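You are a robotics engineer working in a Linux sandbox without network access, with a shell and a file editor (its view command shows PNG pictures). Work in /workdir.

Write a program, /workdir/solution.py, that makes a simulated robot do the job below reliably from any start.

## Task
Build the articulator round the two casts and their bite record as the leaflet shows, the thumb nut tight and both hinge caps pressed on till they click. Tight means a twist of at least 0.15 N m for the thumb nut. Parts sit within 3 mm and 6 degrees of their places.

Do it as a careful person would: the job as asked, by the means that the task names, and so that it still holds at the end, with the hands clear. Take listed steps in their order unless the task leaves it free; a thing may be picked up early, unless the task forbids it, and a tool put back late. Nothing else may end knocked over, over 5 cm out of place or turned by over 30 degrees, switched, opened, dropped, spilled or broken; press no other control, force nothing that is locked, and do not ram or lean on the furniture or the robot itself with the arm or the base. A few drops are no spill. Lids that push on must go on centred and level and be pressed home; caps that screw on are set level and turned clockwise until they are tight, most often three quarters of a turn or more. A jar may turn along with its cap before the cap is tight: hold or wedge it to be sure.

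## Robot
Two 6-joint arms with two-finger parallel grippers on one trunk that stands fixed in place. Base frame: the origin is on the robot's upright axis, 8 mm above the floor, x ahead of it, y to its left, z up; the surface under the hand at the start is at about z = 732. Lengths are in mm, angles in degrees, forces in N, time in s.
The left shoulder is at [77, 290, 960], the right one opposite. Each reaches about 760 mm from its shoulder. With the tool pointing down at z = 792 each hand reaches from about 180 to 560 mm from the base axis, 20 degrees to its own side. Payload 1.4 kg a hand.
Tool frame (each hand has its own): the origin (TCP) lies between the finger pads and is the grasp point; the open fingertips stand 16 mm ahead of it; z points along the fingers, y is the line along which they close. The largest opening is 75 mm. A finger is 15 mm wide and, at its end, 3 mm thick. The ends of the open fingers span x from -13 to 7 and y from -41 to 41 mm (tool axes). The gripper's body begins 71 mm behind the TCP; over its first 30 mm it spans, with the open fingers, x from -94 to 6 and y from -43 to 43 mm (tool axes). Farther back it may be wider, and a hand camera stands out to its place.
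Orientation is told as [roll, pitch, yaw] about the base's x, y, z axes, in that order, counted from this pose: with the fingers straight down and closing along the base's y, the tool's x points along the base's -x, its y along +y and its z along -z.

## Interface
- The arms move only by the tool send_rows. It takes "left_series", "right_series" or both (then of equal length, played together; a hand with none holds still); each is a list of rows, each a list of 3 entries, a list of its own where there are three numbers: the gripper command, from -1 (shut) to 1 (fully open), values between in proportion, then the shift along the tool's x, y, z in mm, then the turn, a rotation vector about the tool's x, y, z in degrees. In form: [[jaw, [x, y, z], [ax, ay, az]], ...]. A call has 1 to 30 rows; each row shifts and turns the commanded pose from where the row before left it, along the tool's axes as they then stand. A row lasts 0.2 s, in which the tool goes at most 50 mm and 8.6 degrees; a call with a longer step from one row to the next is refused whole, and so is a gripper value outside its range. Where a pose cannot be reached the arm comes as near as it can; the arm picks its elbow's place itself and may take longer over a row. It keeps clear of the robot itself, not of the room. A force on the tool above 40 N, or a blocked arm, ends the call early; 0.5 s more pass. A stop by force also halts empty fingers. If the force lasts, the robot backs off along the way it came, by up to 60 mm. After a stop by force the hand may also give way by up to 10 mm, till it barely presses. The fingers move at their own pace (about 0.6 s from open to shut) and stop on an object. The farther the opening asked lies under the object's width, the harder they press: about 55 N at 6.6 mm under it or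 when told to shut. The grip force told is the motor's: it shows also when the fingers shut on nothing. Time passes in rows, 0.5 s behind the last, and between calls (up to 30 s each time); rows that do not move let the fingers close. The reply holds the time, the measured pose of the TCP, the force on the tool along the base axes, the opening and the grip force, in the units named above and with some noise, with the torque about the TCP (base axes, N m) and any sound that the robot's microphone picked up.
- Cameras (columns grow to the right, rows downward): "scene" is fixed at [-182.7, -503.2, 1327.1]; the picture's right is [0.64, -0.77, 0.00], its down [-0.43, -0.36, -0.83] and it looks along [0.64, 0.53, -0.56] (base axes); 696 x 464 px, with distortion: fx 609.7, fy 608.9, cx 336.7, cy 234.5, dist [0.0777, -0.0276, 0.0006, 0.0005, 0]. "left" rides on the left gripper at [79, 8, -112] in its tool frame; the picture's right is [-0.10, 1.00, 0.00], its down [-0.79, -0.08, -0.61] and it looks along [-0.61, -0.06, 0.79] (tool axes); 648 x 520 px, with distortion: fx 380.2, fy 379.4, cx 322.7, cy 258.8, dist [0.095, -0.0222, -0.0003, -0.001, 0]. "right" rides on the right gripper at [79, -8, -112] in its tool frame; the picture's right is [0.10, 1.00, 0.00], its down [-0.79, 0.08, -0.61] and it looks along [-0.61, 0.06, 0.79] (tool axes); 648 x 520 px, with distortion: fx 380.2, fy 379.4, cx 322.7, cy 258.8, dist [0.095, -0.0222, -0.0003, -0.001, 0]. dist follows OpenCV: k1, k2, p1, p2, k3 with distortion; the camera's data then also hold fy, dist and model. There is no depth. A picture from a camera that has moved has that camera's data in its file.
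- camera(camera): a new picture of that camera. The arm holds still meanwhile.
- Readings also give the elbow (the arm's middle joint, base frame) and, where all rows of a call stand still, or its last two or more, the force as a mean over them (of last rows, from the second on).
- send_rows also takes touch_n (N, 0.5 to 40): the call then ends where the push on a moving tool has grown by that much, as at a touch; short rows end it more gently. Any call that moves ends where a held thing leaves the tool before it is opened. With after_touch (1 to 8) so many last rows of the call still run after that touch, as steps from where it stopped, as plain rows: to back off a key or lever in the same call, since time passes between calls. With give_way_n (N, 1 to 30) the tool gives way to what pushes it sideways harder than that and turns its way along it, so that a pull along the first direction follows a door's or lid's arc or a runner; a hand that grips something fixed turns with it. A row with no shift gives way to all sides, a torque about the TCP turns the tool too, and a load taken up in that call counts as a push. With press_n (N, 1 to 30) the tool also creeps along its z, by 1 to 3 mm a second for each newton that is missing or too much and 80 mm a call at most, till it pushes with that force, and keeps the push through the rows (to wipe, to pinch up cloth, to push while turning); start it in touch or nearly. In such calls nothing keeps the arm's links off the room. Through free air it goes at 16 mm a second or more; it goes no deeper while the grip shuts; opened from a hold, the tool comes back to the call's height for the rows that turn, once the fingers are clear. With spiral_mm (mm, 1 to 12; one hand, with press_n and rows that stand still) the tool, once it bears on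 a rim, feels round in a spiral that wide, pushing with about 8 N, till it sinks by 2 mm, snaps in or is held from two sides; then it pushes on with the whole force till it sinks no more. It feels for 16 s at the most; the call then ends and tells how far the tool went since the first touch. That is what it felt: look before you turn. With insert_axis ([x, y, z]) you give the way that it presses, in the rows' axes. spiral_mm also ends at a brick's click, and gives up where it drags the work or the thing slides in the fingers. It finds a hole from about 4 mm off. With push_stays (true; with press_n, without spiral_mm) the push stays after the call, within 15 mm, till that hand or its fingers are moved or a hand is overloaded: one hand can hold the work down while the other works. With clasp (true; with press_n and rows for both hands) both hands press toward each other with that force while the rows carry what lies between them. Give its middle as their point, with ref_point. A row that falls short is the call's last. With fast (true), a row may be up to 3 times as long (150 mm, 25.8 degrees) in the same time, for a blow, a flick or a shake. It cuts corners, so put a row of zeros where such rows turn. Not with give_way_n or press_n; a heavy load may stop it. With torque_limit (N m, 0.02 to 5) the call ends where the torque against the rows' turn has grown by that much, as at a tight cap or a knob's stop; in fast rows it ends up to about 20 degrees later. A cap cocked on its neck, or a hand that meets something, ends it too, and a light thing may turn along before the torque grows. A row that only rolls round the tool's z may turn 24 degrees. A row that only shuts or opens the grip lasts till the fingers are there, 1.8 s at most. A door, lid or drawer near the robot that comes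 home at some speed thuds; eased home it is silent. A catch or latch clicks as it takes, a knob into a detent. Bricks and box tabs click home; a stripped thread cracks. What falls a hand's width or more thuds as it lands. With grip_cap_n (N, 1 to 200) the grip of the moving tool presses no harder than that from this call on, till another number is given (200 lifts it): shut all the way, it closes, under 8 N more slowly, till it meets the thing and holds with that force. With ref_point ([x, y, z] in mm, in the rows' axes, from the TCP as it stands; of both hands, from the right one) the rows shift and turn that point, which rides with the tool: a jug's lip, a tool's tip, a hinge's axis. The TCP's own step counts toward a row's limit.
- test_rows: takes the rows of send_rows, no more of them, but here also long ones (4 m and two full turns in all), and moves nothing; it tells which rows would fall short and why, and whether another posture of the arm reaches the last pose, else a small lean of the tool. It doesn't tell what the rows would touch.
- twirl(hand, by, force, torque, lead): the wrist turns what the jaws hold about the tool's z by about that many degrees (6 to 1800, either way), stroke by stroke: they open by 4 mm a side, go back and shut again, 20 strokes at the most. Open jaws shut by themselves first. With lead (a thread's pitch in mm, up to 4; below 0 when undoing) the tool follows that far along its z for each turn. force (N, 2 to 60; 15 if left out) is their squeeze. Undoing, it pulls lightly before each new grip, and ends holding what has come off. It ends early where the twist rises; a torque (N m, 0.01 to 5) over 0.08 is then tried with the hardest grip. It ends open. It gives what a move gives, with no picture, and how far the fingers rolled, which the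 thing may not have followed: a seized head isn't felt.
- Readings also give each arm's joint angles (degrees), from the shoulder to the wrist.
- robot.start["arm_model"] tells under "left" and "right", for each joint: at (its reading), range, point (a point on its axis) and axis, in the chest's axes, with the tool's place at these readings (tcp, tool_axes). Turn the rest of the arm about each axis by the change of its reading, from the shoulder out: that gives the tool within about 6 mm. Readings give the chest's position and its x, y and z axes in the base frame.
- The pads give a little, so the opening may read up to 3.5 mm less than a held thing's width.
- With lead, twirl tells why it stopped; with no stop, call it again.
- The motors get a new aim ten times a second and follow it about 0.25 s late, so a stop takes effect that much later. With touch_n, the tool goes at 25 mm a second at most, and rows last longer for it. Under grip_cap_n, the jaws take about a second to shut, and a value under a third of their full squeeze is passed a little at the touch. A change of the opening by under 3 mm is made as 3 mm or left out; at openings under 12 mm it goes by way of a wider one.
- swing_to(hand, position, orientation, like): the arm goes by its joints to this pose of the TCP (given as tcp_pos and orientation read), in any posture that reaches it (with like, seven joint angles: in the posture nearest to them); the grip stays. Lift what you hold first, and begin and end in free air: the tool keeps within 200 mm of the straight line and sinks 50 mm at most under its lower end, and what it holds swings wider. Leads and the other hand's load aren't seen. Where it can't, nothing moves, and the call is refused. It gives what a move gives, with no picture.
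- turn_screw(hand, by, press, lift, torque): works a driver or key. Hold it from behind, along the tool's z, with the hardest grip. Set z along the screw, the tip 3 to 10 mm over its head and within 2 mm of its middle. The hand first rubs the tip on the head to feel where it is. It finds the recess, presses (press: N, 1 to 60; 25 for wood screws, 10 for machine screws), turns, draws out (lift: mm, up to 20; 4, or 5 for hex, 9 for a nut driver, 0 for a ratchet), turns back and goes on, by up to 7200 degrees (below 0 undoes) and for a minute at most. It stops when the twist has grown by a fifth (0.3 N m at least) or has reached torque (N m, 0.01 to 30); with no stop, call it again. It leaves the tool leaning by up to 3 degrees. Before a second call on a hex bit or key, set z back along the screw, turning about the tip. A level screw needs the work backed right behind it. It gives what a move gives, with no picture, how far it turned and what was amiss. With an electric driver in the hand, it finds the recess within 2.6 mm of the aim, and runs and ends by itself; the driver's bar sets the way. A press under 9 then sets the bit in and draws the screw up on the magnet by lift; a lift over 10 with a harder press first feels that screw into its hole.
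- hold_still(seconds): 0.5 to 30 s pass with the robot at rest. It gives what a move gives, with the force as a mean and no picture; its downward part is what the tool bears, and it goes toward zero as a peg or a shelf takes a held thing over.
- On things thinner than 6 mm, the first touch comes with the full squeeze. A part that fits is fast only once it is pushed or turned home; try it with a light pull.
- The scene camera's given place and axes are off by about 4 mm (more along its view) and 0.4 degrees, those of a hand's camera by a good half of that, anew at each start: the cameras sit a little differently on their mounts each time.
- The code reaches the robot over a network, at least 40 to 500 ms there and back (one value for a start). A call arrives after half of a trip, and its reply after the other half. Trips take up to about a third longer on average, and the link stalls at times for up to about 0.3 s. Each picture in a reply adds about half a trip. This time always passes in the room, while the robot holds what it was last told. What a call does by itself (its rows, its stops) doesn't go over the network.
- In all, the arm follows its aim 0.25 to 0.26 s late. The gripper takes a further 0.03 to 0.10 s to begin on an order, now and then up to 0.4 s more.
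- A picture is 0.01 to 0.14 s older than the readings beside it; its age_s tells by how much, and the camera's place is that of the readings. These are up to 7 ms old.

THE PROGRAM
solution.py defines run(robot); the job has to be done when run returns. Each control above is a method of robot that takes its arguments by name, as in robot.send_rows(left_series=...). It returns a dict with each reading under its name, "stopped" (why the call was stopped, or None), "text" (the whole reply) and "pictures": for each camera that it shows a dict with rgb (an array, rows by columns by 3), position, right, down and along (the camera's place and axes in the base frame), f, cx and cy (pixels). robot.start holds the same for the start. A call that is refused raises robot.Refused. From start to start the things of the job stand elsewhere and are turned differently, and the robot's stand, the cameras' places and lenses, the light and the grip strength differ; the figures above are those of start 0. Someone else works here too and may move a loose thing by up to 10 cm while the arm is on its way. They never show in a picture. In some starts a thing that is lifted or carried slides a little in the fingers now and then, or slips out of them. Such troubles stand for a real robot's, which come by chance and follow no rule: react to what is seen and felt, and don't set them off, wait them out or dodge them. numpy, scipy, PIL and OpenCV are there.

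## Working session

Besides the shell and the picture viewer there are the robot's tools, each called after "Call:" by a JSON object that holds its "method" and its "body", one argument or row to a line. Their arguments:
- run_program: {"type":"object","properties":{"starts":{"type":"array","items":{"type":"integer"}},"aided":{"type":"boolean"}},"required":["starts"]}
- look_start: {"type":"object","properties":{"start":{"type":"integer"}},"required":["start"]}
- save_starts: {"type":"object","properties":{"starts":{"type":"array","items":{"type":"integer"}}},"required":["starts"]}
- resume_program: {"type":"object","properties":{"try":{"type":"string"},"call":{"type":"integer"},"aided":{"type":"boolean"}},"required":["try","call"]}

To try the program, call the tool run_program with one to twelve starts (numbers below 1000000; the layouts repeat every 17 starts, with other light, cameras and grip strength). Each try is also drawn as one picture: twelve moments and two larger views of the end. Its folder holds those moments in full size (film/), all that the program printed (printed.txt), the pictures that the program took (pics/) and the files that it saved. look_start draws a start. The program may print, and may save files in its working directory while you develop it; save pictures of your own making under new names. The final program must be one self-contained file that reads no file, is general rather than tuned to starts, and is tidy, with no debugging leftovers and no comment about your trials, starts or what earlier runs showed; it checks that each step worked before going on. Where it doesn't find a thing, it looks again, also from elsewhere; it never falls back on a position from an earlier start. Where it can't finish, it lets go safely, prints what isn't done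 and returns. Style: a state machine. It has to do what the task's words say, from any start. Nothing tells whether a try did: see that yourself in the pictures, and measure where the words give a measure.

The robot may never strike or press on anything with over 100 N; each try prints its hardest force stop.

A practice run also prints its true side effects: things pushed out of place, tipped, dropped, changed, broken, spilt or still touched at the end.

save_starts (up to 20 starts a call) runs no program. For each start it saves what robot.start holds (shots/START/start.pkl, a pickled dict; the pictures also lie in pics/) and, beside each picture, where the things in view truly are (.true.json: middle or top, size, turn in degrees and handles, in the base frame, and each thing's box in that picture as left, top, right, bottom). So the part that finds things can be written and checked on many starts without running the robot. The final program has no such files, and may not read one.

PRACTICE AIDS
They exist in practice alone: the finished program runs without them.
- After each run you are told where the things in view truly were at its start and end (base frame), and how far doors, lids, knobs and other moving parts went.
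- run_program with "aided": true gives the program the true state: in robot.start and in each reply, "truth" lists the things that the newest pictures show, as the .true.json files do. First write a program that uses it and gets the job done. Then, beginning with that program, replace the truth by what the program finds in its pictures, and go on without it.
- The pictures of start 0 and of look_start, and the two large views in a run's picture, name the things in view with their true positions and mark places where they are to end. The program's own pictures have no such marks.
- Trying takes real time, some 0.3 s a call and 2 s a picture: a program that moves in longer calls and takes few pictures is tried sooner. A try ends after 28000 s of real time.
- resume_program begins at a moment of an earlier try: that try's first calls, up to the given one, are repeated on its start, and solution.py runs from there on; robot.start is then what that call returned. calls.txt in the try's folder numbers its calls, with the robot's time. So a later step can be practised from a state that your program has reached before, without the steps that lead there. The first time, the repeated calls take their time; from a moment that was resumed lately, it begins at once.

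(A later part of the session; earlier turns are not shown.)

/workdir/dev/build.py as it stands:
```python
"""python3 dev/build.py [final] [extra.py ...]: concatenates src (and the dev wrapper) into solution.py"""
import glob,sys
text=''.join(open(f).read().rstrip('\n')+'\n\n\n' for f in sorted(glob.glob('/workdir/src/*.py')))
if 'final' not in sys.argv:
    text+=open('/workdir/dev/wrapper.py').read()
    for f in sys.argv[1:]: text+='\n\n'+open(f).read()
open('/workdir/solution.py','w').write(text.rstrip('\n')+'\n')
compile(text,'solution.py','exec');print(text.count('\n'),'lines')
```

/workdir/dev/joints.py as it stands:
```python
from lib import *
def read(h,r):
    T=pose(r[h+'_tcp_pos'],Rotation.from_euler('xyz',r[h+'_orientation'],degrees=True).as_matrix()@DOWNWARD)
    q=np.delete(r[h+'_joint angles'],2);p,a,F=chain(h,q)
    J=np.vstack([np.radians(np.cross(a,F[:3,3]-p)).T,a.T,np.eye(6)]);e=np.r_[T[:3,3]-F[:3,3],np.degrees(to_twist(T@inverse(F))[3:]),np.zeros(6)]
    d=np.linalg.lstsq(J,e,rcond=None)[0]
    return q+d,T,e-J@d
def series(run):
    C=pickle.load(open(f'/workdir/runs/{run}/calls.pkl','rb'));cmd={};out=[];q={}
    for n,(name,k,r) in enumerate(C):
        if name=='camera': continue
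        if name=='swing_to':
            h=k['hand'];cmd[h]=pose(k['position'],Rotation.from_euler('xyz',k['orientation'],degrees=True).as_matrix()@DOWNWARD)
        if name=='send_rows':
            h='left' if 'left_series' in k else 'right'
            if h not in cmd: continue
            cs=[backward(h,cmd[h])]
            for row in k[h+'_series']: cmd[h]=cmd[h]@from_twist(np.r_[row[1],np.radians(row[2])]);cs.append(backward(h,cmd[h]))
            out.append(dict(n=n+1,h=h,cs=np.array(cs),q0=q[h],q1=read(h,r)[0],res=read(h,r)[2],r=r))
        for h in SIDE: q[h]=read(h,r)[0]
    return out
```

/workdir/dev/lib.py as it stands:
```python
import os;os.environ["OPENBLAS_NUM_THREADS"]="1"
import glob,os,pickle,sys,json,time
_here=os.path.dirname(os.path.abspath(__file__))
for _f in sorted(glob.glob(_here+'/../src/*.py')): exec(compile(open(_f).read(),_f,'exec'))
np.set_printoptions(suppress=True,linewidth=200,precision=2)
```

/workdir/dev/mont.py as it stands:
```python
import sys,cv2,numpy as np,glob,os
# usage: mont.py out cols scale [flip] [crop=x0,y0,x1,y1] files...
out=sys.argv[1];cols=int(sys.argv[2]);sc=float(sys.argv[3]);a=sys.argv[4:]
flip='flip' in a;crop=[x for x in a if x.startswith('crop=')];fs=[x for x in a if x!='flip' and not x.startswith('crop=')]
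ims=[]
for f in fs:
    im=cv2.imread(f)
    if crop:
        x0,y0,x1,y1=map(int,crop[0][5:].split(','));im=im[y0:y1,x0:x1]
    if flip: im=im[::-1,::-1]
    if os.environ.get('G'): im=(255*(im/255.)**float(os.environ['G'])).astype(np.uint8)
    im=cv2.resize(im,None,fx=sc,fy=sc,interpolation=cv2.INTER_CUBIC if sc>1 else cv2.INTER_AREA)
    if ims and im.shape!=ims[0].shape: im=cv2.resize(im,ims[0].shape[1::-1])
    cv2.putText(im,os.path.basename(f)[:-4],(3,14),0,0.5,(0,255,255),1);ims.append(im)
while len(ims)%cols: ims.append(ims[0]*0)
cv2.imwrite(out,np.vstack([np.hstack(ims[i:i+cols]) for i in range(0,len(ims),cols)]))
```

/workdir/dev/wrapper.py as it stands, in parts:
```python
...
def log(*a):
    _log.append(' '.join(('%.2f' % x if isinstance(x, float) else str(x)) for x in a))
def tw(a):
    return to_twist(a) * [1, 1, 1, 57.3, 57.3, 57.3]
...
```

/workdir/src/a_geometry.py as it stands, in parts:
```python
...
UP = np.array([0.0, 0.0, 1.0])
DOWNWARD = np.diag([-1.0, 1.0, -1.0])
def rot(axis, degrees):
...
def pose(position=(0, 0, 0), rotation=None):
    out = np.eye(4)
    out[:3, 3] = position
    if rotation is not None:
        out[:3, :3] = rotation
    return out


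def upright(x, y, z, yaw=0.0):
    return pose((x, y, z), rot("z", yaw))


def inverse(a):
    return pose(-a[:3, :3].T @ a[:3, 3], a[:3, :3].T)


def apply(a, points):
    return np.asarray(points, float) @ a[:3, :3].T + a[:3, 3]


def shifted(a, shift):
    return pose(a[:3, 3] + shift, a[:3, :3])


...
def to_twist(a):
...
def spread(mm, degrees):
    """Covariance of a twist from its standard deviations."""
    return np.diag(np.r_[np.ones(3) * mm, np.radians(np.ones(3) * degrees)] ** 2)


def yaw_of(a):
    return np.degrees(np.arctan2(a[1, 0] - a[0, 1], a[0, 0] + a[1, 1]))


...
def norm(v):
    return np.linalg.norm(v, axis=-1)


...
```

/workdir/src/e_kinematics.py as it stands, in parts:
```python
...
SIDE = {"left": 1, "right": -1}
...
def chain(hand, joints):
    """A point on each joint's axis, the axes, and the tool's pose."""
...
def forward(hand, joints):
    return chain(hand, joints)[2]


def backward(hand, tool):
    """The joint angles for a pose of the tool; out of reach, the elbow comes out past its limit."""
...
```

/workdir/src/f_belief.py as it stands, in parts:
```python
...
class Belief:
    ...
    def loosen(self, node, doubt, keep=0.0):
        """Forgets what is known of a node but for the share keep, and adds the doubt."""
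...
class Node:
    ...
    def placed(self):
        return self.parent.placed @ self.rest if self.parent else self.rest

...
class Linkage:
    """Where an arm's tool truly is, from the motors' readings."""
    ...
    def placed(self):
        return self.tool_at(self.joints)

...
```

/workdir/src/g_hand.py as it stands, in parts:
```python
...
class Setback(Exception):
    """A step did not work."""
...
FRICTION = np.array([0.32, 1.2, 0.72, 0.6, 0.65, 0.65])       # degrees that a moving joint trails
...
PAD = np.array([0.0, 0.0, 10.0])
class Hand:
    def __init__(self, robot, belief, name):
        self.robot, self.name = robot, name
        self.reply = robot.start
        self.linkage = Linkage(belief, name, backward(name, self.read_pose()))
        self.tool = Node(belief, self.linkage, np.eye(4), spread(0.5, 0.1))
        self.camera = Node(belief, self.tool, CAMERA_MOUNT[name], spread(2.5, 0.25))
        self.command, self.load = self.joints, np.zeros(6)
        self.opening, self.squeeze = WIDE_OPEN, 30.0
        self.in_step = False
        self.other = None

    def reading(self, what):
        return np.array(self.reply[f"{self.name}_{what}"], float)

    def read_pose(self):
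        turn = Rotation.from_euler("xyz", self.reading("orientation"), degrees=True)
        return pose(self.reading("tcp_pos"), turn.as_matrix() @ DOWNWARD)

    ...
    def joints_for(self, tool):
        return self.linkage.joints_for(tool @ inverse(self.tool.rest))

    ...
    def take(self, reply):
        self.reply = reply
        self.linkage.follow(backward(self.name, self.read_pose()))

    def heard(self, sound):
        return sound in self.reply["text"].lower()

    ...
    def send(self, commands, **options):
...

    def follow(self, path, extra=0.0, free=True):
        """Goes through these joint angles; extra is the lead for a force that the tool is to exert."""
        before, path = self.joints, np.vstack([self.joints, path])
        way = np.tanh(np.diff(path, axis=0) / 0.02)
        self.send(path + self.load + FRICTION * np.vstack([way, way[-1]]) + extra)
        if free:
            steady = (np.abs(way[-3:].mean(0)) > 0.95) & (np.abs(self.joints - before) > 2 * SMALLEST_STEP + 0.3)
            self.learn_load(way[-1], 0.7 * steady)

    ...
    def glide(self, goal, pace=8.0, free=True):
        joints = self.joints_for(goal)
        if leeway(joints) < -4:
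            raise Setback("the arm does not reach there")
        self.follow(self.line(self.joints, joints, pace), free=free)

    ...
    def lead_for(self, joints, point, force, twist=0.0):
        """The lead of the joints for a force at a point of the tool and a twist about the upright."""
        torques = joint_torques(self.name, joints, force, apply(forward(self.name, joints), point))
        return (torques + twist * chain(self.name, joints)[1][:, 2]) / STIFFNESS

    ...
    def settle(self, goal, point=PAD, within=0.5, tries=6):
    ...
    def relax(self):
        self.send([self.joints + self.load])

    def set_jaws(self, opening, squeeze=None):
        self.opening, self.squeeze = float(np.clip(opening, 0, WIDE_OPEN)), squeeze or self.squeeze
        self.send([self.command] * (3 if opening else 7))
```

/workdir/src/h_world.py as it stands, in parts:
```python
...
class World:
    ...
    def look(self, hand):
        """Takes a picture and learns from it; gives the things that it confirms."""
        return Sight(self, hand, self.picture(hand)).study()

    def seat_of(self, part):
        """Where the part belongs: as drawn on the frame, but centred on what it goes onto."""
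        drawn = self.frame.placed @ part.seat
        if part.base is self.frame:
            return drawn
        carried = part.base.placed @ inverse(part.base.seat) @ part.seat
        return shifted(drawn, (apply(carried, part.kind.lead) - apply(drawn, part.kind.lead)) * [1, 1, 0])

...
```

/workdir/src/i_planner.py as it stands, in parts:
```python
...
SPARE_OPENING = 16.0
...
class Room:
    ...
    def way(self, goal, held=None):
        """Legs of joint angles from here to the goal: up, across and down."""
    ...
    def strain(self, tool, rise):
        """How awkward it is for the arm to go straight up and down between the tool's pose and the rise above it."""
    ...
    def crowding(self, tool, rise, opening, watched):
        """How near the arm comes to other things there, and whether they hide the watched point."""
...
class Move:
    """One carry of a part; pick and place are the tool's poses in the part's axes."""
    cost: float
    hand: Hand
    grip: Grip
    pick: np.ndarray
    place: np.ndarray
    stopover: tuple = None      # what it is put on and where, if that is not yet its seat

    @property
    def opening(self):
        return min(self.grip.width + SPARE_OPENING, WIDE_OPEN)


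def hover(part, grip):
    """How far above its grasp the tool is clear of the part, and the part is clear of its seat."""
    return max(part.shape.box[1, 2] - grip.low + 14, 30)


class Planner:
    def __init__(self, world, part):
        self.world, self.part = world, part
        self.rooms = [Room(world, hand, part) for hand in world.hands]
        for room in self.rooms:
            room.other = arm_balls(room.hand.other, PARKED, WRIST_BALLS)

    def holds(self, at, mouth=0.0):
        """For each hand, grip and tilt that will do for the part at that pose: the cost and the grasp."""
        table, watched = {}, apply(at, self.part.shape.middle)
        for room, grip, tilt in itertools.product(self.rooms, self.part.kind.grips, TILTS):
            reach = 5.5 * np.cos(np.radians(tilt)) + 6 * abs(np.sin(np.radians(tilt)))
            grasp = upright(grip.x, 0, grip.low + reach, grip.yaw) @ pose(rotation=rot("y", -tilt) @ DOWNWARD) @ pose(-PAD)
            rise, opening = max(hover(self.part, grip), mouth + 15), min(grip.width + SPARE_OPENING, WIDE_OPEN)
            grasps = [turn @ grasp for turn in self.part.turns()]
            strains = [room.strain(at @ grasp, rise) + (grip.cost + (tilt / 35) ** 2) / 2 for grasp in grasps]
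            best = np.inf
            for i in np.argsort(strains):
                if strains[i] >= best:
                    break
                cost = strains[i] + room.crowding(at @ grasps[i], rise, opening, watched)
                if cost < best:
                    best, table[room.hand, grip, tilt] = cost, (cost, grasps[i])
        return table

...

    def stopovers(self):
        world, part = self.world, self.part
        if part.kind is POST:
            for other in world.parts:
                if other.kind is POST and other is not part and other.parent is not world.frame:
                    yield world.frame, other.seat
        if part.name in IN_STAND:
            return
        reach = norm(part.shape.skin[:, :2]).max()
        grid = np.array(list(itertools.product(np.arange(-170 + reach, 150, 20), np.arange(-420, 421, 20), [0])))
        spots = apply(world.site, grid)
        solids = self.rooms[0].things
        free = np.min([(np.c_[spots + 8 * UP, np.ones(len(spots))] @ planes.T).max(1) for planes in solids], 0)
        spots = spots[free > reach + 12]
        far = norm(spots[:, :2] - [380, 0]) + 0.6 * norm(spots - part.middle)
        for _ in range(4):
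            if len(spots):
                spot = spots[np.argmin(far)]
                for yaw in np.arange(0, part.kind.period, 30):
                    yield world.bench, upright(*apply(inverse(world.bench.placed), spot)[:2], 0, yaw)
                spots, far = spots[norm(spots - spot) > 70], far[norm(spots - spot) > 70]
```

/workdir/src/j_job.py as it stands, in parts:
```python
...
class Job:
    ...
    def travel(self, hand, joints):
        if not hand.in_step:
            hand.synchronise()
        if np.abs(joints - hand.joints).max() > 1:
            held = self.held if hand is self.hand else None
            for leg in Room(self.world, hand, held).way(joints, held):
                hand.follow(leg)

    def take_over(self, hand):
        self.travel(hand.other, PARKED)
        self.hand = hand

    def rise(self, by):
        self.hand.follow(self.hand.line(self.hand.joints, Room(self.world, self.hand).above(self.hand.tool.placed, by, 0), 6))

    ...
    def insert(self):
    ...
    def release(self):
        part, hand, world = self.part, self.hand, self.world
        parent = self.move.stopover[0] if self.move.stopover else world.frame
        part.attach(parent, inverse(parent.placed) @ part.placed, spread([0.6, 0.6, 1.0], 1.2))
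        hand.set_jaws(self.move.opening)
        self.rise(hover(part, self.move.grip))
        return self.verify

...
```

```bash
cd /workdir && cat > /tmp/t.py <<'EOF'
import sys;sys.path.insert(0,'/workdir/dev')
from joints import *
for n in (1,3,10):
    O=pickle.load(open(f'/workdir/runs/013_start{n}/fine.pkl','rb'))
    for h in SIDE:
        for m,k in ((0,4),(0,5),(1,5),(2,5),(3,5)):
            o=[x for x in O if x[0]==h and x[1]==m][1:]
            E=np.array([read(h,x[k])[0]-x[3] for x in o]);W=np.array([np.sign(x[3]-x[2]) for x in o])
            P=np.array([read(h,x[k])[1][:3,3]-forward(h,x[3])[:3,3] for x in o])
            print(n,h[0],m,k,'mean',E.mean(0),'sd',E.std(0),'dir',((E-E.mean(0))*W).mean(0),'tip sd',P.std(0))
S=series('013_start1')
print(np.std([read('right',s['r'])[0] for s in S[3:55]],0))
EOF
python3 /tmp/t.py
```

```text
1 l 0 4 mean [-0.05  0.37 -0.18  0.1   0.03 -0.06] sd [0.13 0.29 0.46 0.25 0.12 0.17] dir [ 0.05 -0.08  0.1  -0.04 -0.01  0.11] tip sd [1.21 0.95 1.39]
1 l 0 5 mean [-0.06  0.34 -0.13  0.08  0.02 -0.05] sd [0.13 0.26 0.44 0.19 0.12 0.2 ] dir [ 0.05 -0.07  0.11  0.03  0.02  0.16] tip sd [1.38 0.9  1.33]
1 l 1 5 mean [-0.    0.17  0.06  0.01  0.04  0.05] sd [0.08 0.22 0.27 0.29 0.11 0.17] dir [-0.02 -0.14  0.04  0.2   0.06  0.13] tip sd [0.94 0.79 1.25]
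1 l 2 5 mean [-0.03  0.29 -0.01  0.01  0.04 -0.04] sd [0.06 0.22 0.46 0.28 0.09 0.11] dir [-0.02  0.02 -0.07  0.02  0.04  0.02] tip sd [1.2  0.92 1.9 ]
1 l 3 5 mean [ 0.01 -0.01  0.41 -0.03  0.01 -0.05] sd [0.11 0.27 0.2  0.21 0.07 0.09] dir [-0.06  0.11 -0.08 -0.11 -0.03 -0.01] tip sd [0.68 0.86 1.69]
1 r 0 4 mean [0.03 0.3  0.13 0.05 0.01 0.07] sd [0.15 0.21 0.12 0.24 0.14 0.13] dir [-0.02 -0.11 -0.   -0.19 -0.04 -0.03] tip sd [1.5  1.02 1.71]
1 r 0 5 mean [0.02 0.27 0.16 0.02 0.01 0.05] sd [0.16 0.21 0.14 0.21 0.11 0.11] dir [ 0.   -0.07  0.05 -0.1  -0.03  0.03] tip sd [1.46 1.04 1.78]
1 r 1 5 mean [0.11 0.19 0.11 0.07 0.02 0.11] sd [0.14 0.15 0.23 0.2  0.13 0.12] dir [-0.03 -0.07  0.03 -0.14 -0.06 -0.  ] tip sd [0.9  0.97 1.38]
1 r 2 5 mean [0.09 0.17 0.05 0.17 0.04 0.21] sd [0.1  0.14 0.31 0.2  0.08 0.08] dir [-0.07  0.    0.07 -0.11  0.03  0.02] tip sd [0.99 0.76 1.84]
1 r 3 5 mean [0.19 0.18 0.09 0.05 0.11 0.23] sd [0.15 0.14 0.23 0.17 0.18 0.13] dir [-0.1  -0.05 -0.05 -0.13 -0.08 -0.04] tip sd [1.17 1.13 2.16]
3 l 0 4 mean [ 0.02  0.27  0.1   0.05 -0.06  0.05] sd [0.12 0.22 0.25 0.2  0.06 0.14] dir [ 0.07 -0.15 -0.    0.04  0.01  0.08] tip sd [0.98 0.58 1.47]
3 l 0 5 mean [ 0.04  0.26  0.12  0.05 -0.04  0.04] sd [0.14 0.23 0.25 0.23 0.1  0.18] dir [ 0.11 -0.15  0.03  0.08  0.07  0.15] tip sd [1.03 0.62 1.55]
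3 l 1 5 mean [ 0.    0.18  0.14  0.03 -0.07 -0.  ] sd [0.05 0.16 0.22 0.2  0.09 0.16] dir [ 0.02 -0.09  0.09  0.1   0.06  0.12] tip sd [1.26 1.02 1.35]
3 l 2 5 mean [-0.01  0.14  0.14  0.    0.    0.03] sd [0.05 0.09 0.21 0.14 0.04 0.07] dir [-0.03  0.03 -0.08 -0.05  0.01 -0.02] tip sd [0.56 0.35 0.96]
3 l 3 5 mean [0.04 0.17 0.2  0.02 0.03 0.03] sd [0.09 0.09 0.11 0.07 0.1  0.03] dir [-0.06 -0.04  0.05 -0.04 -0.04  0.01] tip sd [0.57 0.57 0.78]
3 r 0 4 mean [-0.    0.24  0.09 -0.02  0.02  0.02] sd [0.06 0.24 0.18 0.22 0.12 0.12] dir [ 0.03 -0.11 -0.07 -0.18  0.    0.01] tip sd [0.84 0.73 1.9 ]
3 r 0 5 mean [-0.    0.22  0.08 -0.01  0.02 -0.  ] sd [0.07 0.21 0.18 0.21 0.12 0.12] dir [ 0.05 -0.09 -0.06 -0.12  0.03  0.05] tip sd [0.53 0.77 1.49]
3 r 1 5 mean [-0.03  0.22  0.38 -0.14 -0.02  0.06] sd [0.05 0.13 0.15 0.16 0.15 0.13] dir [ 0.01 -0.06 -0.   -0.13 -0.06  0.08] tip sd [0.84 0.66 1.06]
3 r 2 5 mean [ 0.04  0.17  0.45 -0.29  0.    0.08] sd [0.06 0.1  0.15 0.08 0.06 0.07] dir [-0.03  0.02 -0.02 -0.01 -0.01  0.01] tip sd [0.62 0.51 1.  ]
3 r 3 5 mean [ 0.02  0.14  0.37 -0.25 -0.06  0.13] sd [0.08 0.14 0.16 0.16 0.12 0.09] dir [-0.04  0.02 -0.03 -0.05 -0.05 -0.05] tip sd [0.7  0.69 1.  ]
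10 l 0 4 mean [-0.05  0.4  -0.09  0.07  0.02 -0.03] sd [0.12 0.26 0.24 0.14 0.13 0.12] dir [-0.   -0.11  0.02 -0.01  0.07  0.03] tip sd [0.94 0.67 1.14]
10 l 0 5 mean [-0.04  0.39 -0.08  0.05  0.02 -0.03] sd [0.11 0.25 0.22 0.14 0.18 0.11] dir [ 0.   -0.11  0.05  0.05  0.13  0.05] tip sd [0.99 0.66 1.17]
10 l 1 5 mean [-0.04  0.16  0.    0.06  0.05  0.15] sd [0.07 0.24 0.2  0.16 0.15 0.13] dir [-0.03 -0.2  -0.    0.07  0.11  0.01] tip sd [1.1  0.71 1.81]
10 l 2 5 mean [0.03 0.16 0.02 0.1  0.07 0.06] sd [0.09 0.12 0.28 0.19 0.07 0.09] dir [-0.08  0.05  0.11  0.02 -0.03 -0.02] tip sd [0.5  0.81 1.21]
10 l 3 5 mean [ 0.02  0.06  0.26  0.02  0.04 -0.01] sd [0.12 0.14 0.2  0.1  0.07 0.09] dir [-0.08 -0.04  0.04  0.04 -0.02 -0.04] tip sd [0.84 0.81 0.72]
10 r 0 4 mean [ 0.05  0.16 -0.    0.2   0.01  0.02] sd [0.1  0.15 0.23 0.29 0.18 0.11] dir [ 0.06 -0.05 -0.06 -0.15  0.09 -0.  ] tip sd [1.03 1.29 1.48]
10 r 0 5 mean [0.05 0.16 0.01 0.21 0.03 0.01] sd [0.11 0.14 0.21 0.26 0.17 0.12] dir [ 0.08 -0.03 -0.04 -0.1   0.1   0.05] tip sd [0.87 1.2  1.23]
10 r 1 5 mean [ 0.05  0.26 -0.04  0.08 -0.02  0.05] sd [0.09 0.13 0.16 0.15 0.21 0.14] dir [ 0.02 -0.05 -0.09 -0.07  0.14 -0.02] tip sd [0.74 0.42 0.95]
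10 r 2 5 mean [ 0.02  0.28 -0.1   0.21 -0.    0.06] sd [0.07 0.2  0.31 0.12 0.08 0.06] dir [-0.02  0.02 -0.09  0.03  0.02  0.02] tip sd [0.93 1.05 1.78]
10 r 3 5 mean [-0.04  0.24 -0.06  0.23 -0.13 -0.  ] sd [0.06 0.13 0.23 0.16 0.1  0.12] dir [-0.   -0.02  0.11  0.01  0.03 -0.06] tip sd [0.73 0.56 1.26]
[0.02 0.01 0.01 0.02 0.02 0.01]
```

```bash
cd /workdir && python3 - <<'EOF'
def sub(p,a,b):
    p='/workdir/src/'+p;s=open(p).read();assert s.count(a)==1,(p,a,s.count(a));open(p,'w').write(s.replace(a,b))
sub('g_hand.py','''    @property
    def joints(self):
        return self.linkage.joints
''','''    def read_joints(self):
        """The joint angles, with the rounding of their readings taken out by way of the pose's."""
        joints, told = np.delete(self.reading("joint angles"), 2), self.read_pose()
        points, axes, tool = chain(self.name, joints)
        slopes = np.c_[np.radians(np.cross(axes, tool[:3, 3] - points)), axes, np.eye(6)].T
        misses = np.r_[told[:3, 3] - tool[:3, 3], np.degrees(to_twist(told @ inverse(tool))[3:]), np.zeros(6)]
        return joints + np.linalg.lstsq(slopes, misses, rcond=None)[0]

    @property
    def joints(self):
        return self.linkage.joints
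''')
sub('g_hand.py','Linkage(belief, name, backward(name, self.read_pose()))','Linkage(belief, name, self.read_joints())')
sub('g_hand.py','self.linkage.follow(backward(self.name, self.read_pose()))','self.linkage.follow(self.read_joints())')
sub('i_planner.py','''class Planner:''','''def grasp_of(grip, tilt):
    """The tool's pose in the part's axes, with the fingers leaning away from the camera by the tilt."""
    reach = 5.5 * np.cos(np.radians(tilt)) + 6 * abs(np.sin(np.radians(tilt)))
    return upright(grip.x, 0, grip.low + reach, grip.yaw) @ pose(rotation=rot("y", -tilt) @ DOWNWARD) @ pose(-PAD)


class Planner:''')
sub('i_planner.py','''            reach = 5.5 * np.cos(np.radians(tilt)) + 6 * abs(np.sin(np.radians(tilt)))
            grasp = upright(grip.x, 0, grip.low + reach, grip.yaw) @ pose(rotation=rot("y", -tilt) @ DOWNWARD) @ pose(-PAD)
''','')
sub('i_planner.py','grasps = [turn @ grasp for turn','grasps = [turn @ grasp_of(grip, tilt) for turn')
sub('i_planner.py','''    def stopovers(self):''','''    def stroke(self):
        """The hand, and the grasps from first to last, for the longest clockwise turn of the part where it is."""
        part, best = self.part, (0, None, None)
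        grip, at = part.kind.grips[0], pose(part.placed[:3, 3])
        for room, tilt in itertools.product(self.rooms, (15, 8, 24, 36)):
            grasps, worth = [], -abs(tilt - 15) / 5
            for yaw in np.arange(176, -180, -8):
                grasps.append(upright(0, 0, 0, yaw) @ grasp_of(grip, tilt))
                cost = room.strain(at @ grasps[-1], hover(part, grip))
                if cost > 4 or room.crowding(at @ grasps[-1], 10, grip.width + SPARE_OPENING, part.middle) > 6:
                    grasps, worth = [], -abs(tilt - 15) / 5
                    continue
                worth += 1 - cost / 8
                if worth > best[0]:
                    best = worth, room.hand, list(grasps)
        if best[0] < 3:
            raise Setback("neither hand can turn it")
        return best[1:]

    def stopovers(self):''')
EOF
ls runs/012_start1/*.pkl | tail -3
cat > dev/x_nut.py <<'EOF'
RESUME = '/workdir/runs/012_start1/s0474_tighten.pkl'
def tighten(self):
    part, world = self.part, self.world
    self.release()
    hand, grasps = Planner(world, part).stroke()
    log(hand.name, len(grasps), np.degrees(np.arcsin(-grasps[0][2, 0])))
    self.take_over(hand); hand.set_jaws(38)
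    self.travel(hand, hand.joints_for(pose(part.placed[:3, 3] + 30 * UP) @ grasps[0]))
    world.look(hand)
    hand.glide(pose(part.placed[:3, 3] + 3 * UP) @ grasps[0])
    for k in range(14):
        world.belief.loosen(part, spread([.5, .5, 1], [1, 1, 0]), 1.0)
        world.look(hand); log('NUT', tw(inverse(world.seat_of(part)) @ part.placed))
        at = pose(part.placed[:3, 3] + UP)
        hand.settle(at @ grasps[0], within=0.9)
        hand.set_jaws(0, 12)
        path = np.array([hand.joints_for(shifted(at @ g, -i / 20 * UP)) for i, g in enumerate(grasps)])[1:]
        stop = False
        try: hand.follow(path, np.array([hand.lead_for(j, PAD, -3 * UP) for j in [path[0], *path]]), free=False, torque_limit=0.12)
        except Setback as e: log(e); stop = True
        log('lag', hand.command - hand.joints - hand.load, 'T', hand.reading('torque'), 'F', hand.reading('ft_force'), 'pad', apply(hand.tool.placed, PAD) - at[:3, 3], 'q', hand.joints)
        if stop:
            hand.set_jaws(0, 45)
            for twist in (0.1, 0.15, 0.2, 0.25, 0.25, 0.3, 0.3, 0.3):
                q = hand.joints; way = np.sign(hand.joints_for(at @ upright(0, 0, 0, -2) @ inverse(at) @ hand.tool.placed) - q)
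                y = yaw_of(hand.tool.placed @ pose(rotation=DOWNWARD))
                hand.send([q + hand.load + way * FRICTION * [0, 0, 0, 1, 1, 1] + hand.lead_for(q, PAD, 0 * UP, -twist)] * 3)
                moved = yaw_of(hand.tool.placed @ pose(rotation=DOWNWARD)) - y
                log('twist', twist, 'moved', moved, hand.joints - q, 'T', hand.reading('torque'))
        hand.relax(); hand.set_jaws(38)
        if stop and abs(moved) < 0.5: break
        n = int(np.argmin([norm(hand.joints - j) for j in path]))
        hand.follow([hand.joints_for(at @ g) for g in grasps[n::-1]])
    self.rise(30); world.belief.loosen(part, spread([.5, .5, 1], [1, 1, 0]), 1.0)
    return self.verify
Job.tighten = tighten
def press(self):
    hand = self.hand
    hand.set_jaws(0, 50)
    q = hand.joints
    for f in (8, 12, 16, 20, 24, 28, 32):
        hand.send(np.linspace(hand.command, q + hand.load + hand.lead_for(q, self.lead, -f * UP), 4)[1:])
        log('press', f, self.height, tw(inverse(self.target) @ self.part.placed), hand.reading('ft_force'), hand.gap, hand.heard('click'))
        if hand.heard('click'): break
    hand.send(np.linspace(hand.command, hand.joints + hand.load, 5)[1:])
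    return self.release
Job.press = press
EOF
python3 - <<'EOF'
p='/workdir/src/g_hand.py';s=open(p).read()
s=s.replace("def follow(self, path, extra=0.0, free=True):","def follow(self, path, extra=0.0, free=True, **options):").replace("np.vstack([way, way[-1]]) + extra)","np.vstack([way, way[-1]]) + extra, **options)")
open(p,'w').write(s)
EOF
python3 dev/build.py dev/x_nut.py; sed -n '472,478p' runs/012_start1/calls.txt | cut -c1-150; head -3 runs/012_start1/calls.txt | cut -c1-150
```

```text
runs/012_start1/s0448_insert.pkl
runs/012_start1/s0474_tighten.pkl
runs/012_start1/s0477_recover.pkl
1855 lines
472 602.5 s send_rows
473 603.5 s send_rows
474 604.3 s send_rows
475 605.7 s send_rows
476 607.7 s send_rows
477 607.8 s camera
1 0.8 s swing_to
2 4.6 s send_rows
3 7.5 s send_rows
```

Call:
{"method": "resume_program", "body": {
  "try": "012_start1",
  "call": 474,
  "aided": true
}}

```text
start 1: the program ran to its end; ended at 896 s after 158 calls; force stops 0; side effects: none; picture: runs/014_start1/film.png
truly, at the start (base frame, mm): incisal table middle [300.0, -17.0, 749.0], turned -88.0 degrees; mounting plate middle [465.0, 201.0, 748.0], turned -85.0 degrees; yellow lower cast middle [465.0, 368.0, 758.0], turned -159.0 degrees; bite record middle [553.0, 265.0, 744.0], turned -99.0 degrees; green upper cast middle [390.0, 241.0, 768.0], turned 94.0 degrees; fork post middle [568.0, -138.0, 805.0], turned -101.0 degrees; fork post middle [548.0, -236.0, 805.0], turned -101.0 degrees; articulator arm middle [428.0, -171.0, 744.0], turned 179.0 degrees; incisal pin middle [558.0, -189.0, 800.0], turned -101.0 degrees; hinge cap middle [302.0, -140.0, 746.0], turned -120.0 degrees; hinge cap middle [473.0, -391.0, 746.0], turned 164.0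 degrees; thumb nut middle [369.0, -351.0, 745.0], turned 25.0 degrees; articulator frame middle [462.0, 57.0, 752.0], turned -90.0 degrees; post stand middle [558.0, -187.0, 753.0], turned -101.0 degrees; articulator leaflet middle [711.0, 57.0, 871.0], turned -90.0 degrees
truly, at the end (base frame, mm): incisal table middle [400.0, 56.0, 759.0], turned -74.0 degrees; mounting plate middle [471.0, 57.0, 758.0], turned -90.0 degrees; yellow lower cast middle [471.0, 56.0, 781.0], turned -90.0 degrees; bite record middle [469.0, 56.0, 802.0], turned -93.0 degrees; green upper cast middle [471.0, 55.0, 834.0], turned -92.0 degrees; fork post middle [528.0, 112.0, 803.0], turned -90.0 degrees; fork post middle [529.0, 2.0, 803.0], turned -90.0 degrees; articulator arm middle [462.0, 54.0, 846.0], turned -88.0 degrees; incisal pin middle [557.0, -190.0, 800.0], turned -101.0 degrees; hinge cap middle [302.0, -140.0, 746.0], turned -120.0 degrees; hinge cap middle [473.0, -391.0, 746.0], turned 164.0 degrees; thumb nut middle [471.0, 55.0, 860.0], turned -10.0 degrees; articulator frame middle [462.0, 57.0, 752.0], turned -90.0 degrees; articulator leaflet middle [711.0, 57.0, 871.0], turned -90.0 degrees; post stand middle [557.0, -188.0, 753.0], turned -101.0 degrees; disinfectant spray bottle middle [585.0, -593.0, 1020.0], turned -90.0 degrees
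verify, thumb nut: it sits 2.8 mm and 3.3 degrees off
calls 632 pics 16 clock 896 cpu 7
```

```bash
cd /workdir && grep -v "creep\|follow\|surprise\|look" runs/014_start1/log.txt | cut -c1-250 | head -100 | grep -v "jaws.*38"
```

```text
TIGHTEN thumb nut #474 t=0 cpu=0
RELEASE thumb nut #474 t=0 cpu=0
    jaws #475 (40.0,) 39.70 0.0 F [1.4 1.1 0. ]
left 19 15.00
NUT [-0.44 -0.31  6.59 -1.05  1.49  0.05]
    jaws #489 (0, 12) 24.30 9.2 F [ 1.7 -1.6 -0.7]
lag [-0.21  1.34  0.51  0.38 -0.87 -1.33] T [-0.04 -0.09  0.05] F [-4.5  1.7  0.4] pad [-0.05 -0.22  5.25] q [ 30.24  52.34  51.54  73.31  76.19 -76.73]
NUT [-0.9  -0.19  5.84 -0.96  1.81  0.05]
    jaws #501 (0, 12) 24.30 14.2 F [-2.5  1.1 -0.4]
lag [-0.06  1.79  0.92  0.17 -0.98 -2.69] T [-0.02  0.    0.04] F [-4.4  2.   2.3] pad [ 0.7   0.21 10.05] q [ 30.2   51.8   51.62  73.21  76.31 -75.4 ]
NUT [-0.99 -0.23  5.71 -1.18  1.95  0.05]
    jaws #510 (0, 12) 24.80 10.7 F [ 2.8 -1.1  0. ]
lag [-0.31  2.58 -1.13  1.87 -1.49 -2.84] T [ 0.01 -0.01  0.05] F [-3.6  1.6  0.8] pad [ 0.03 -0.24  8.06] q [ 30.47  50.95  53.67  71.49  76.72 -75.17]
NUT [-0.8  -0.69  5.64 -1.32  2.01  0.05]
    jaws #522 (0, 12) 24.80 9.8 F [ 3.1 -1.8  0.9]
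lag [-0.1   2.15 -0.53  1.41 -1.12 -2.5 ] T [-0.08 -0.01  0.03] F [-4.2  1.6  0.5] pad [0.59 0.79 7.2 ] q [ 30.29  51.56  52.76  72.1   76.42 -75.29]
NUT [-0.96 -0.94  5.32 -1.26  2.07  0.05]
    jaws #532 (0, 12) 24.80 9.7 F [-0.1 -0.3 -0.1]
lag [-0.11  2.39 -0.56  1.26 -0.69 -1.66] T [-0.05 -0.06  0.04] F [-4.2  2.3  1.8] pad [0.06 0.09 8.91] q [ 30.35  51.36  52.83  72.22  76.13 -75.9 ]
NUT [-1.32 -0.72  4.88 -1.55  1.97  0.06]
    jaws #540 (0, 12) 25.10 11.1 F [-1.2  0.8 -0.1]
lag [-0.18  2.17 -0.52  1.57 -1.11 -2.85] T [-0.1   0.    0.04] F [-3.2  1.8  3.6] pad [ 0.41 -0.51  7.51] q [ 30.55  51.46  53.11  71.67  76.6  -74.9 ]
NUT [-1.11 -1.21  4.73 -1.36  2.22  0.05]
    jaws #552 (0, 12) 24.80 8.3 F [-0.2 -0.3 -0.1]
lag [-0.11  1.58  0.36  0.89 -1.11 -2.21] T [-0.07 -0.05  0.02] F [-3.9  2.4  0.9] pad [1.37 0.3  6.57] q [ 30.44  52.19  51.96  72.46  76.5  -75.39]
NUT [-0.82 -1.8   4.08 -1.47  2.16  0.05]
    jaws #564 (0, 12) 24.80 9.9 F [-3.5  3.4 -0.3]
lag [-0.05  2.73 -0.91  1.64 -0.9  -2.46] T [-0.04 -0.04  0.04] F [-4.6  2.4  2.7] pad [ 0.03 -0.37  8.97] q [ 30.57  51.34  53.01  71.7   76.33 -75.3 ]
NUT [-0.86 -1.68  4.06 -1.6   2.19  0.05]
    jaws #576 (0, 12) 24.80 10.6 F [ 0.2 -0.7  1.5]
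lag [-0.16  2.34 -1.    1.73 -1.57 -2.44] T [-0.04 -0.07  0.04] F [-3.5  2.7  0.5] pad [0.83 1.96 5.7 ] q [ 30.5   51.73  53.18  71.57  76.92 -75.24]
NUT [-1.08 -1.67  3.58 -1.76  2.26  0.06]
    jaws #586 (0, 12) 24.80 9.8 F [ 3.7 -2.2  0.3]
lag [-0.33  2.71 -0.93  1.79 -1.13 -2.79] T [-0.06  0.01  0.03] F [-4.1  2.9  2.1] pad [-0.77 -1.64  9.66] q [ 30.89  51.22  53.35  71.36  76.69 -74.7 ]
NUT [-1.16 -1.17  3.46 -2.03  2.39  0.06]
    jaws #598 (0, 12) 24.80 9.2 F [-1.2  1.5  0.8]
lag [-0.03  2.35 -1.3   1.74 -1.84 -2.45] T [-0.03 -0.06  0.05] F [-3.7  3.2  1.6] pad [-0.09  3.76  3.7 ] q [ 30.47  51.59  53.9   71.32  77.19 -75.2 ]
NUT [-1.76 -0.71  2.63 -2.31  2.3   0.07]
    jaws #609 (0, 12) 24.80 9.3 F [ 0.8 -0.9  1. ]
lag [-0.01  2.03 -0.09  0.73 -1.38 -1.43] T [-0.06 -0.05  0.01] F [-2.2  2.1  1.7] pad [1.15 2.04 7.9 ] q [ 30.4   51.59  53.27  71.97  76.67 -76.57]
NUT [-1.69 -0.95  2.39 -2.1   2.66  0.06]
    jaws #618 (0, 12) 24.80 10.4 F [ 4.9 -1.7  1.8]
lag [-0.21  2.02 -0.88  1.71 -2.02 -2.77] T [-0.04 -0.06  0.06] F [-4.2  2.9  1.9] pad [0.63 1.96 4.71] q [ 30.68  51.62  54.    71.    77.37 -75.02]
NUT [-1.91 -0.96  2.07 -2.21  2.58  0.06]
    jaws #626 (0, 12) 25.10 10.7 F [-0.6 -0.1  0.4]
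lag [-0.15  2.2  -0.59  1.55 -1.39 -2.84] T [-0.09 -0.04  0.08] F [-3.3  2.1  1. ] pad [0.43 0.93 7.1 ] q [ 30.62  51.42  53.92  71.01  76.9  -74.62]
VERIFY thumb nut #631 t=896 cpu=6
  SETBACK Setback('it sits 2.8 mm and 3.3 degrees off')
RECOVER thumb nut #632 t=896 cpu=7
FINISH thumb nut #632 t=896 cpu=7
    frame True False [458.1  50.6 753.6] -90.1 0.0
    leaflet False False [  0.    0.  129.6] -90.0 0.0
    stand True False [ 552.2 -194.9  753. ] 78.2 0.4
    incisal table True True [396.   50.1 759.5] -90.2 0.1
    mounting plate True True [467.4  49.9 758.3] -90.5 0.6
    lower cast True True [467.5  49.8 780.1] -90.5 1.4
    bite record True True [465.2  49.9 802.1] -90.4 0.4
    upper cast True True [468.1  49.5 833.7] -90.1 0.2
    left post True True [525.1 105.4 803. ] -88.8 0.1
    right post True True [524.5  -4.8 802.9] -89.8 0.7
    arm True True [458.5  49.  846.6] -89.8 0.8
    thumb nut True False [467.1  48.5 860.8] -90.1 3.3
    left cap True False [ 296.5 -146.   745.7] -90.0 0.0
    right cap True False [ 466.9 -398.   745.7] -90.0 0.0
    incisal pin True False [ 552.8 -197.   800.3] -101.8 2.2
    bench 738.39
```

```bash
cd /workdir && awk '/jaws #501/,/jaws #532/' runs/014_start1/log.txt | grep -v surprise | cut -c1-200; ls runs/014_start1/v*.jpg | tr '\n' ' '; python3 dev/mont.py /tmp/m.png 3 0.8 crop=180,180,800,780 $(ls runs/014_start1/v*.jpg | sed -n '2p;15p;16p')
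```

```text
    jaws #501 (0, 12) 24.30 14.2 F [-2.5  1.1 -0.4]
    follow #502 l 18 [474.  53. 878.] q [ 30.  52.  52.  73.  76. -75.] err [-0.15  0.41 -1.09  0.51  0.35  2.04] load [-0.14 -0.67  0.33 -0.23  0.2   0.09]
lag [-0.06  1.79  0.92  0.17 -0.98 -2.69] T [-0.02  0.    0.04] F [-4.4  2.   2.3] pad [ 0.7   0.21 10.05] q [ 30.2   51.8   51.62  73.21  76.31 -75.4 ]
    jaws #504 (38,) 37.80 0.0 F [ 1.   0.2 -0.5]
    follow #505 l 18 [473.  48. 883.] q [ 31.  50.  54.  71. 105.  65.] err [-0.11 -0.67  0.19 -0.68 -0.09 -1.44] load [-0.14 -0.2   0.2   0.25  0.27  0.65]
  look #506 p4 l 0.3s ffra 86/24, mpla 85/31, lcas 98/47, brec 90/38, ucas 60/54, lpos 91/43, rpos 84/84, aarm 83/68, tnut 88/99
NUT [-0.99 -0.23  5.71 -1.18  1.95  0.05]
    creep #507 [-3.1 -1.  -5.8  0.4  0.7  1.3] -> [ 1.  -2.2  2.  -0.3 -0.4 -1.2] dq [0.13 0.99 0.06 1.06 0.23 2.69] F [-3.   1.8  0.9]
    creep #508 [ 1.  -2.2  2.  -0.3 -0.4 -1.2] -> [ 1.2 -1.   2.   0.  -0.5 -0.8] dq [-0.06 -0.1  -0.03 -0.23 -0.51 -0.52] F [ 0.9 -0.3 -1.1]
    creep #509 [ 1.2 -1.   2.   0.  -0.5 -0.8] -> [-0.3  0.1  1.7  0.3 -0.2  0.3] dq [ 0.01 -0.1   0.14 -0.67 -0.13 -1.11] F [ 2.7 -1.8  0.7]
    jaws #510 (0, 12) 24.80 10.7 F [ 2.8 -1.1  0. ]
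    follow #511 l 18 [473.  52. 876.] q [ 30.  51.  54.  71.  77. -75.] err [ 0.1  -0.38  0.96 -1.19  0.86  2.19] load [-0.07 -0.37  0.2   0.05  0.16  0.21]
lag [-0.31  2.58 -1.13  1.87 -1.49 -2.84] T [ 0.01 -0.01  0.05] F [-3.6  1.6  0.8] pad [ 0.03 -0.24  8.06] q [ 30.47  50.95  53.67  71.49  76.72 -75.17]
    jaws #513 (38,) 38.10 0.1 F [-0.3 -0.4  0.1]
    follow #514 l 18 [472.  48. 880.] q [ 31.  51.  52.  73. 105.  66.] err [ 0.02  0.23 -0.86  0.54 -0.1   0.12] load [-0.07 -0.37  0.2  -0.33  0.23  0.13]
  look #515 p5 l 0.3s ffra 83/28, mpla 92/36, lcas 96/49, brec 88/39, ucas 64/54, lpos 87/43, rpos 82/83, aarm 80/69, tnut 83/99
NUT [-0.8  -0.69  5.64 -1.32  2.01  0.05]
    creep #516 [-1.4 -2.  -2.7  0.3 -0.1 -0.2] -> [ 0.6  0.9 -1.8  0.  -0.  -0.2] dq [0.5  0.11 0.01 0.11 0.29 0.52] F [-3.   2.5 -0.4]
    creep #517 [ 0.6  0.9 -1.8  0.  -0.  -0.2] -> [ 0.1  0.5  1.8 -0.3 -0.2 -0.1] dq [-0.11  0.49 -0.09 -0.2   0.21 -0.18] F [-3.4  2.  -0.8]
    creep #518 [ 0.1  0.5  1.8 -0.3 -0.2 -0.1] -> [-1.   0.2  1.8 -0.4  0.2  0.1] dq [-0.06 -0.26  0.32 -0.45  0.27 -0.27] F [ 3.9 -3.5  0.2]
    creep #519 [-1.   0.2  1.8 -0.4  0.2  0.1] -> [ 1.2 -1.   0.4 -0.6 -0.2 -0.2] dq [-0.1  -0.18 -0.02  0.75 -0.26  0.41] F [ 2.6 -1.6 -0.5]
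    creep #520 [ 1.2 -1.   0.4 -0.6 -0.2 -0.2] -> [-2.4  1.1  0.8 -0.1  0.6  0.2] dq [-0.01 -0.09  0.3  -1.31 -0.01 -0.58] F [ 2.1 -0.6 -0.3]
    creep #521 [-2.4  1.1  0.8 -0.1  0.6  0.2] -> [-1.   1.3  0.9  0.   0.3 -0.2] dq [ 0.03  0.03 -0.02  0.36 -0.25  0.5 ] F [ 1.  -0.7 -0.1]
    jaws #522 (0, 12) 24.80 9.8 F [ 3.1 -1.8  0.9]
    follow #523 l 18 [474.  52. 875.] q [ 30.  52.  53.  72.  76. -75.] err [-0.12  0.05  0.37 -0.73  0.49  1.85] load [-0.1  -0.55  0.3  -0.1   0.33 -0.01]
lag [-0.1   2.15 -0.53  1.41 -1.12 -2.5 ] T [-0.08 -0.01  0.03] F [-4.2  1.6  0.5] pad [0.59 0.79 7.2 ] q [ 30.29  51.56  52.76  72.1   76.42 -75.29]
    jaws #525 (38,) 37.80 0.0 F [ 4.1 -1.6  1.2]
    follow #526 l 18 [472.  49. 881.] q [ 31.  50.  54.  71. 105.  65.] err [ 0.   -0.74  0.66 -0.82  0.08 -1.47] load [-0.1  -0.04  0.3  -0.1   0.28  0.55]
  look #527 p6 l 0.3s ffra 81/25, mpla 85/33, lcas 92/47, brec 63/38, !ucas 47/54, lpos 92/43, rpos 86/84, aarm 82/67, tnut 84/99
NUT [-0.96 -0.94  5.32 -1.26  2.07  0.05]
    creep #528 [-2.3 -2.7 -4.6  0.2  0.5  1.6] -> [ 1.9 -1.  -0.8 -0.   0.  -1.1] dq [0.42 0.37 0.29 0.82 0.25 3.14] F [-0.6  0.5  0.1]
    creep #529 [ 1.9 -1.  -0.8 -0.   0.  -1.1] -> [ 2.4 -1.3  5.5 -0.5 -0.7 -0.6] dq [-0.08  0.98 -0.42  0.07 -0.06 -0.7 ] F [-4.5  3.4  0.7]
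    creep #530 [ 2.4 -1.3  5.5 -0.5 -0.7 -0.6] -> [ 0.7 -0.4  5.2 -0.3 -0.3  0.1] dq [-0.11 -0.19  0.13 -0.68  0.02 -0.73] F [ 2.5 -1.6 -0.5]
    creep #531 [ 0.7 -0.4  5.2 -0.3 -0.3  0.1] -> [-0.5  0.   1.   0.   0.3  0. ] dq [-0.09 -0.54  0.04 -0.12 -0.02  0.18] F [ 3.5 -2.4 -0.2]
    jaws #532 (0, 12) 24.80 9.7 F [-0.1 -0.3 -0.1]
runs/014_start1/v0480.jpg runs/014_start1/v0482.jpg runs/014_start1/v0494.jpg runs/014_start1/v0506.jpg runs/014_start1/v0515.jpg runs/014_start1/v0527.jpg runs/014_start1/v0537.jpg runs/014_start1/v0545.jpg runs/014_start1/v0557.jpg runs/014_start1/v0569.jpg runs/014_start1/v0581.jpg runs/014_start1/v0591.jpg runs/014_start1/v0603.jpg runs/014_start1/v0614.jpg runs/014_start1/v0623.jpg runs/014_start1/v0632.jpg 
```

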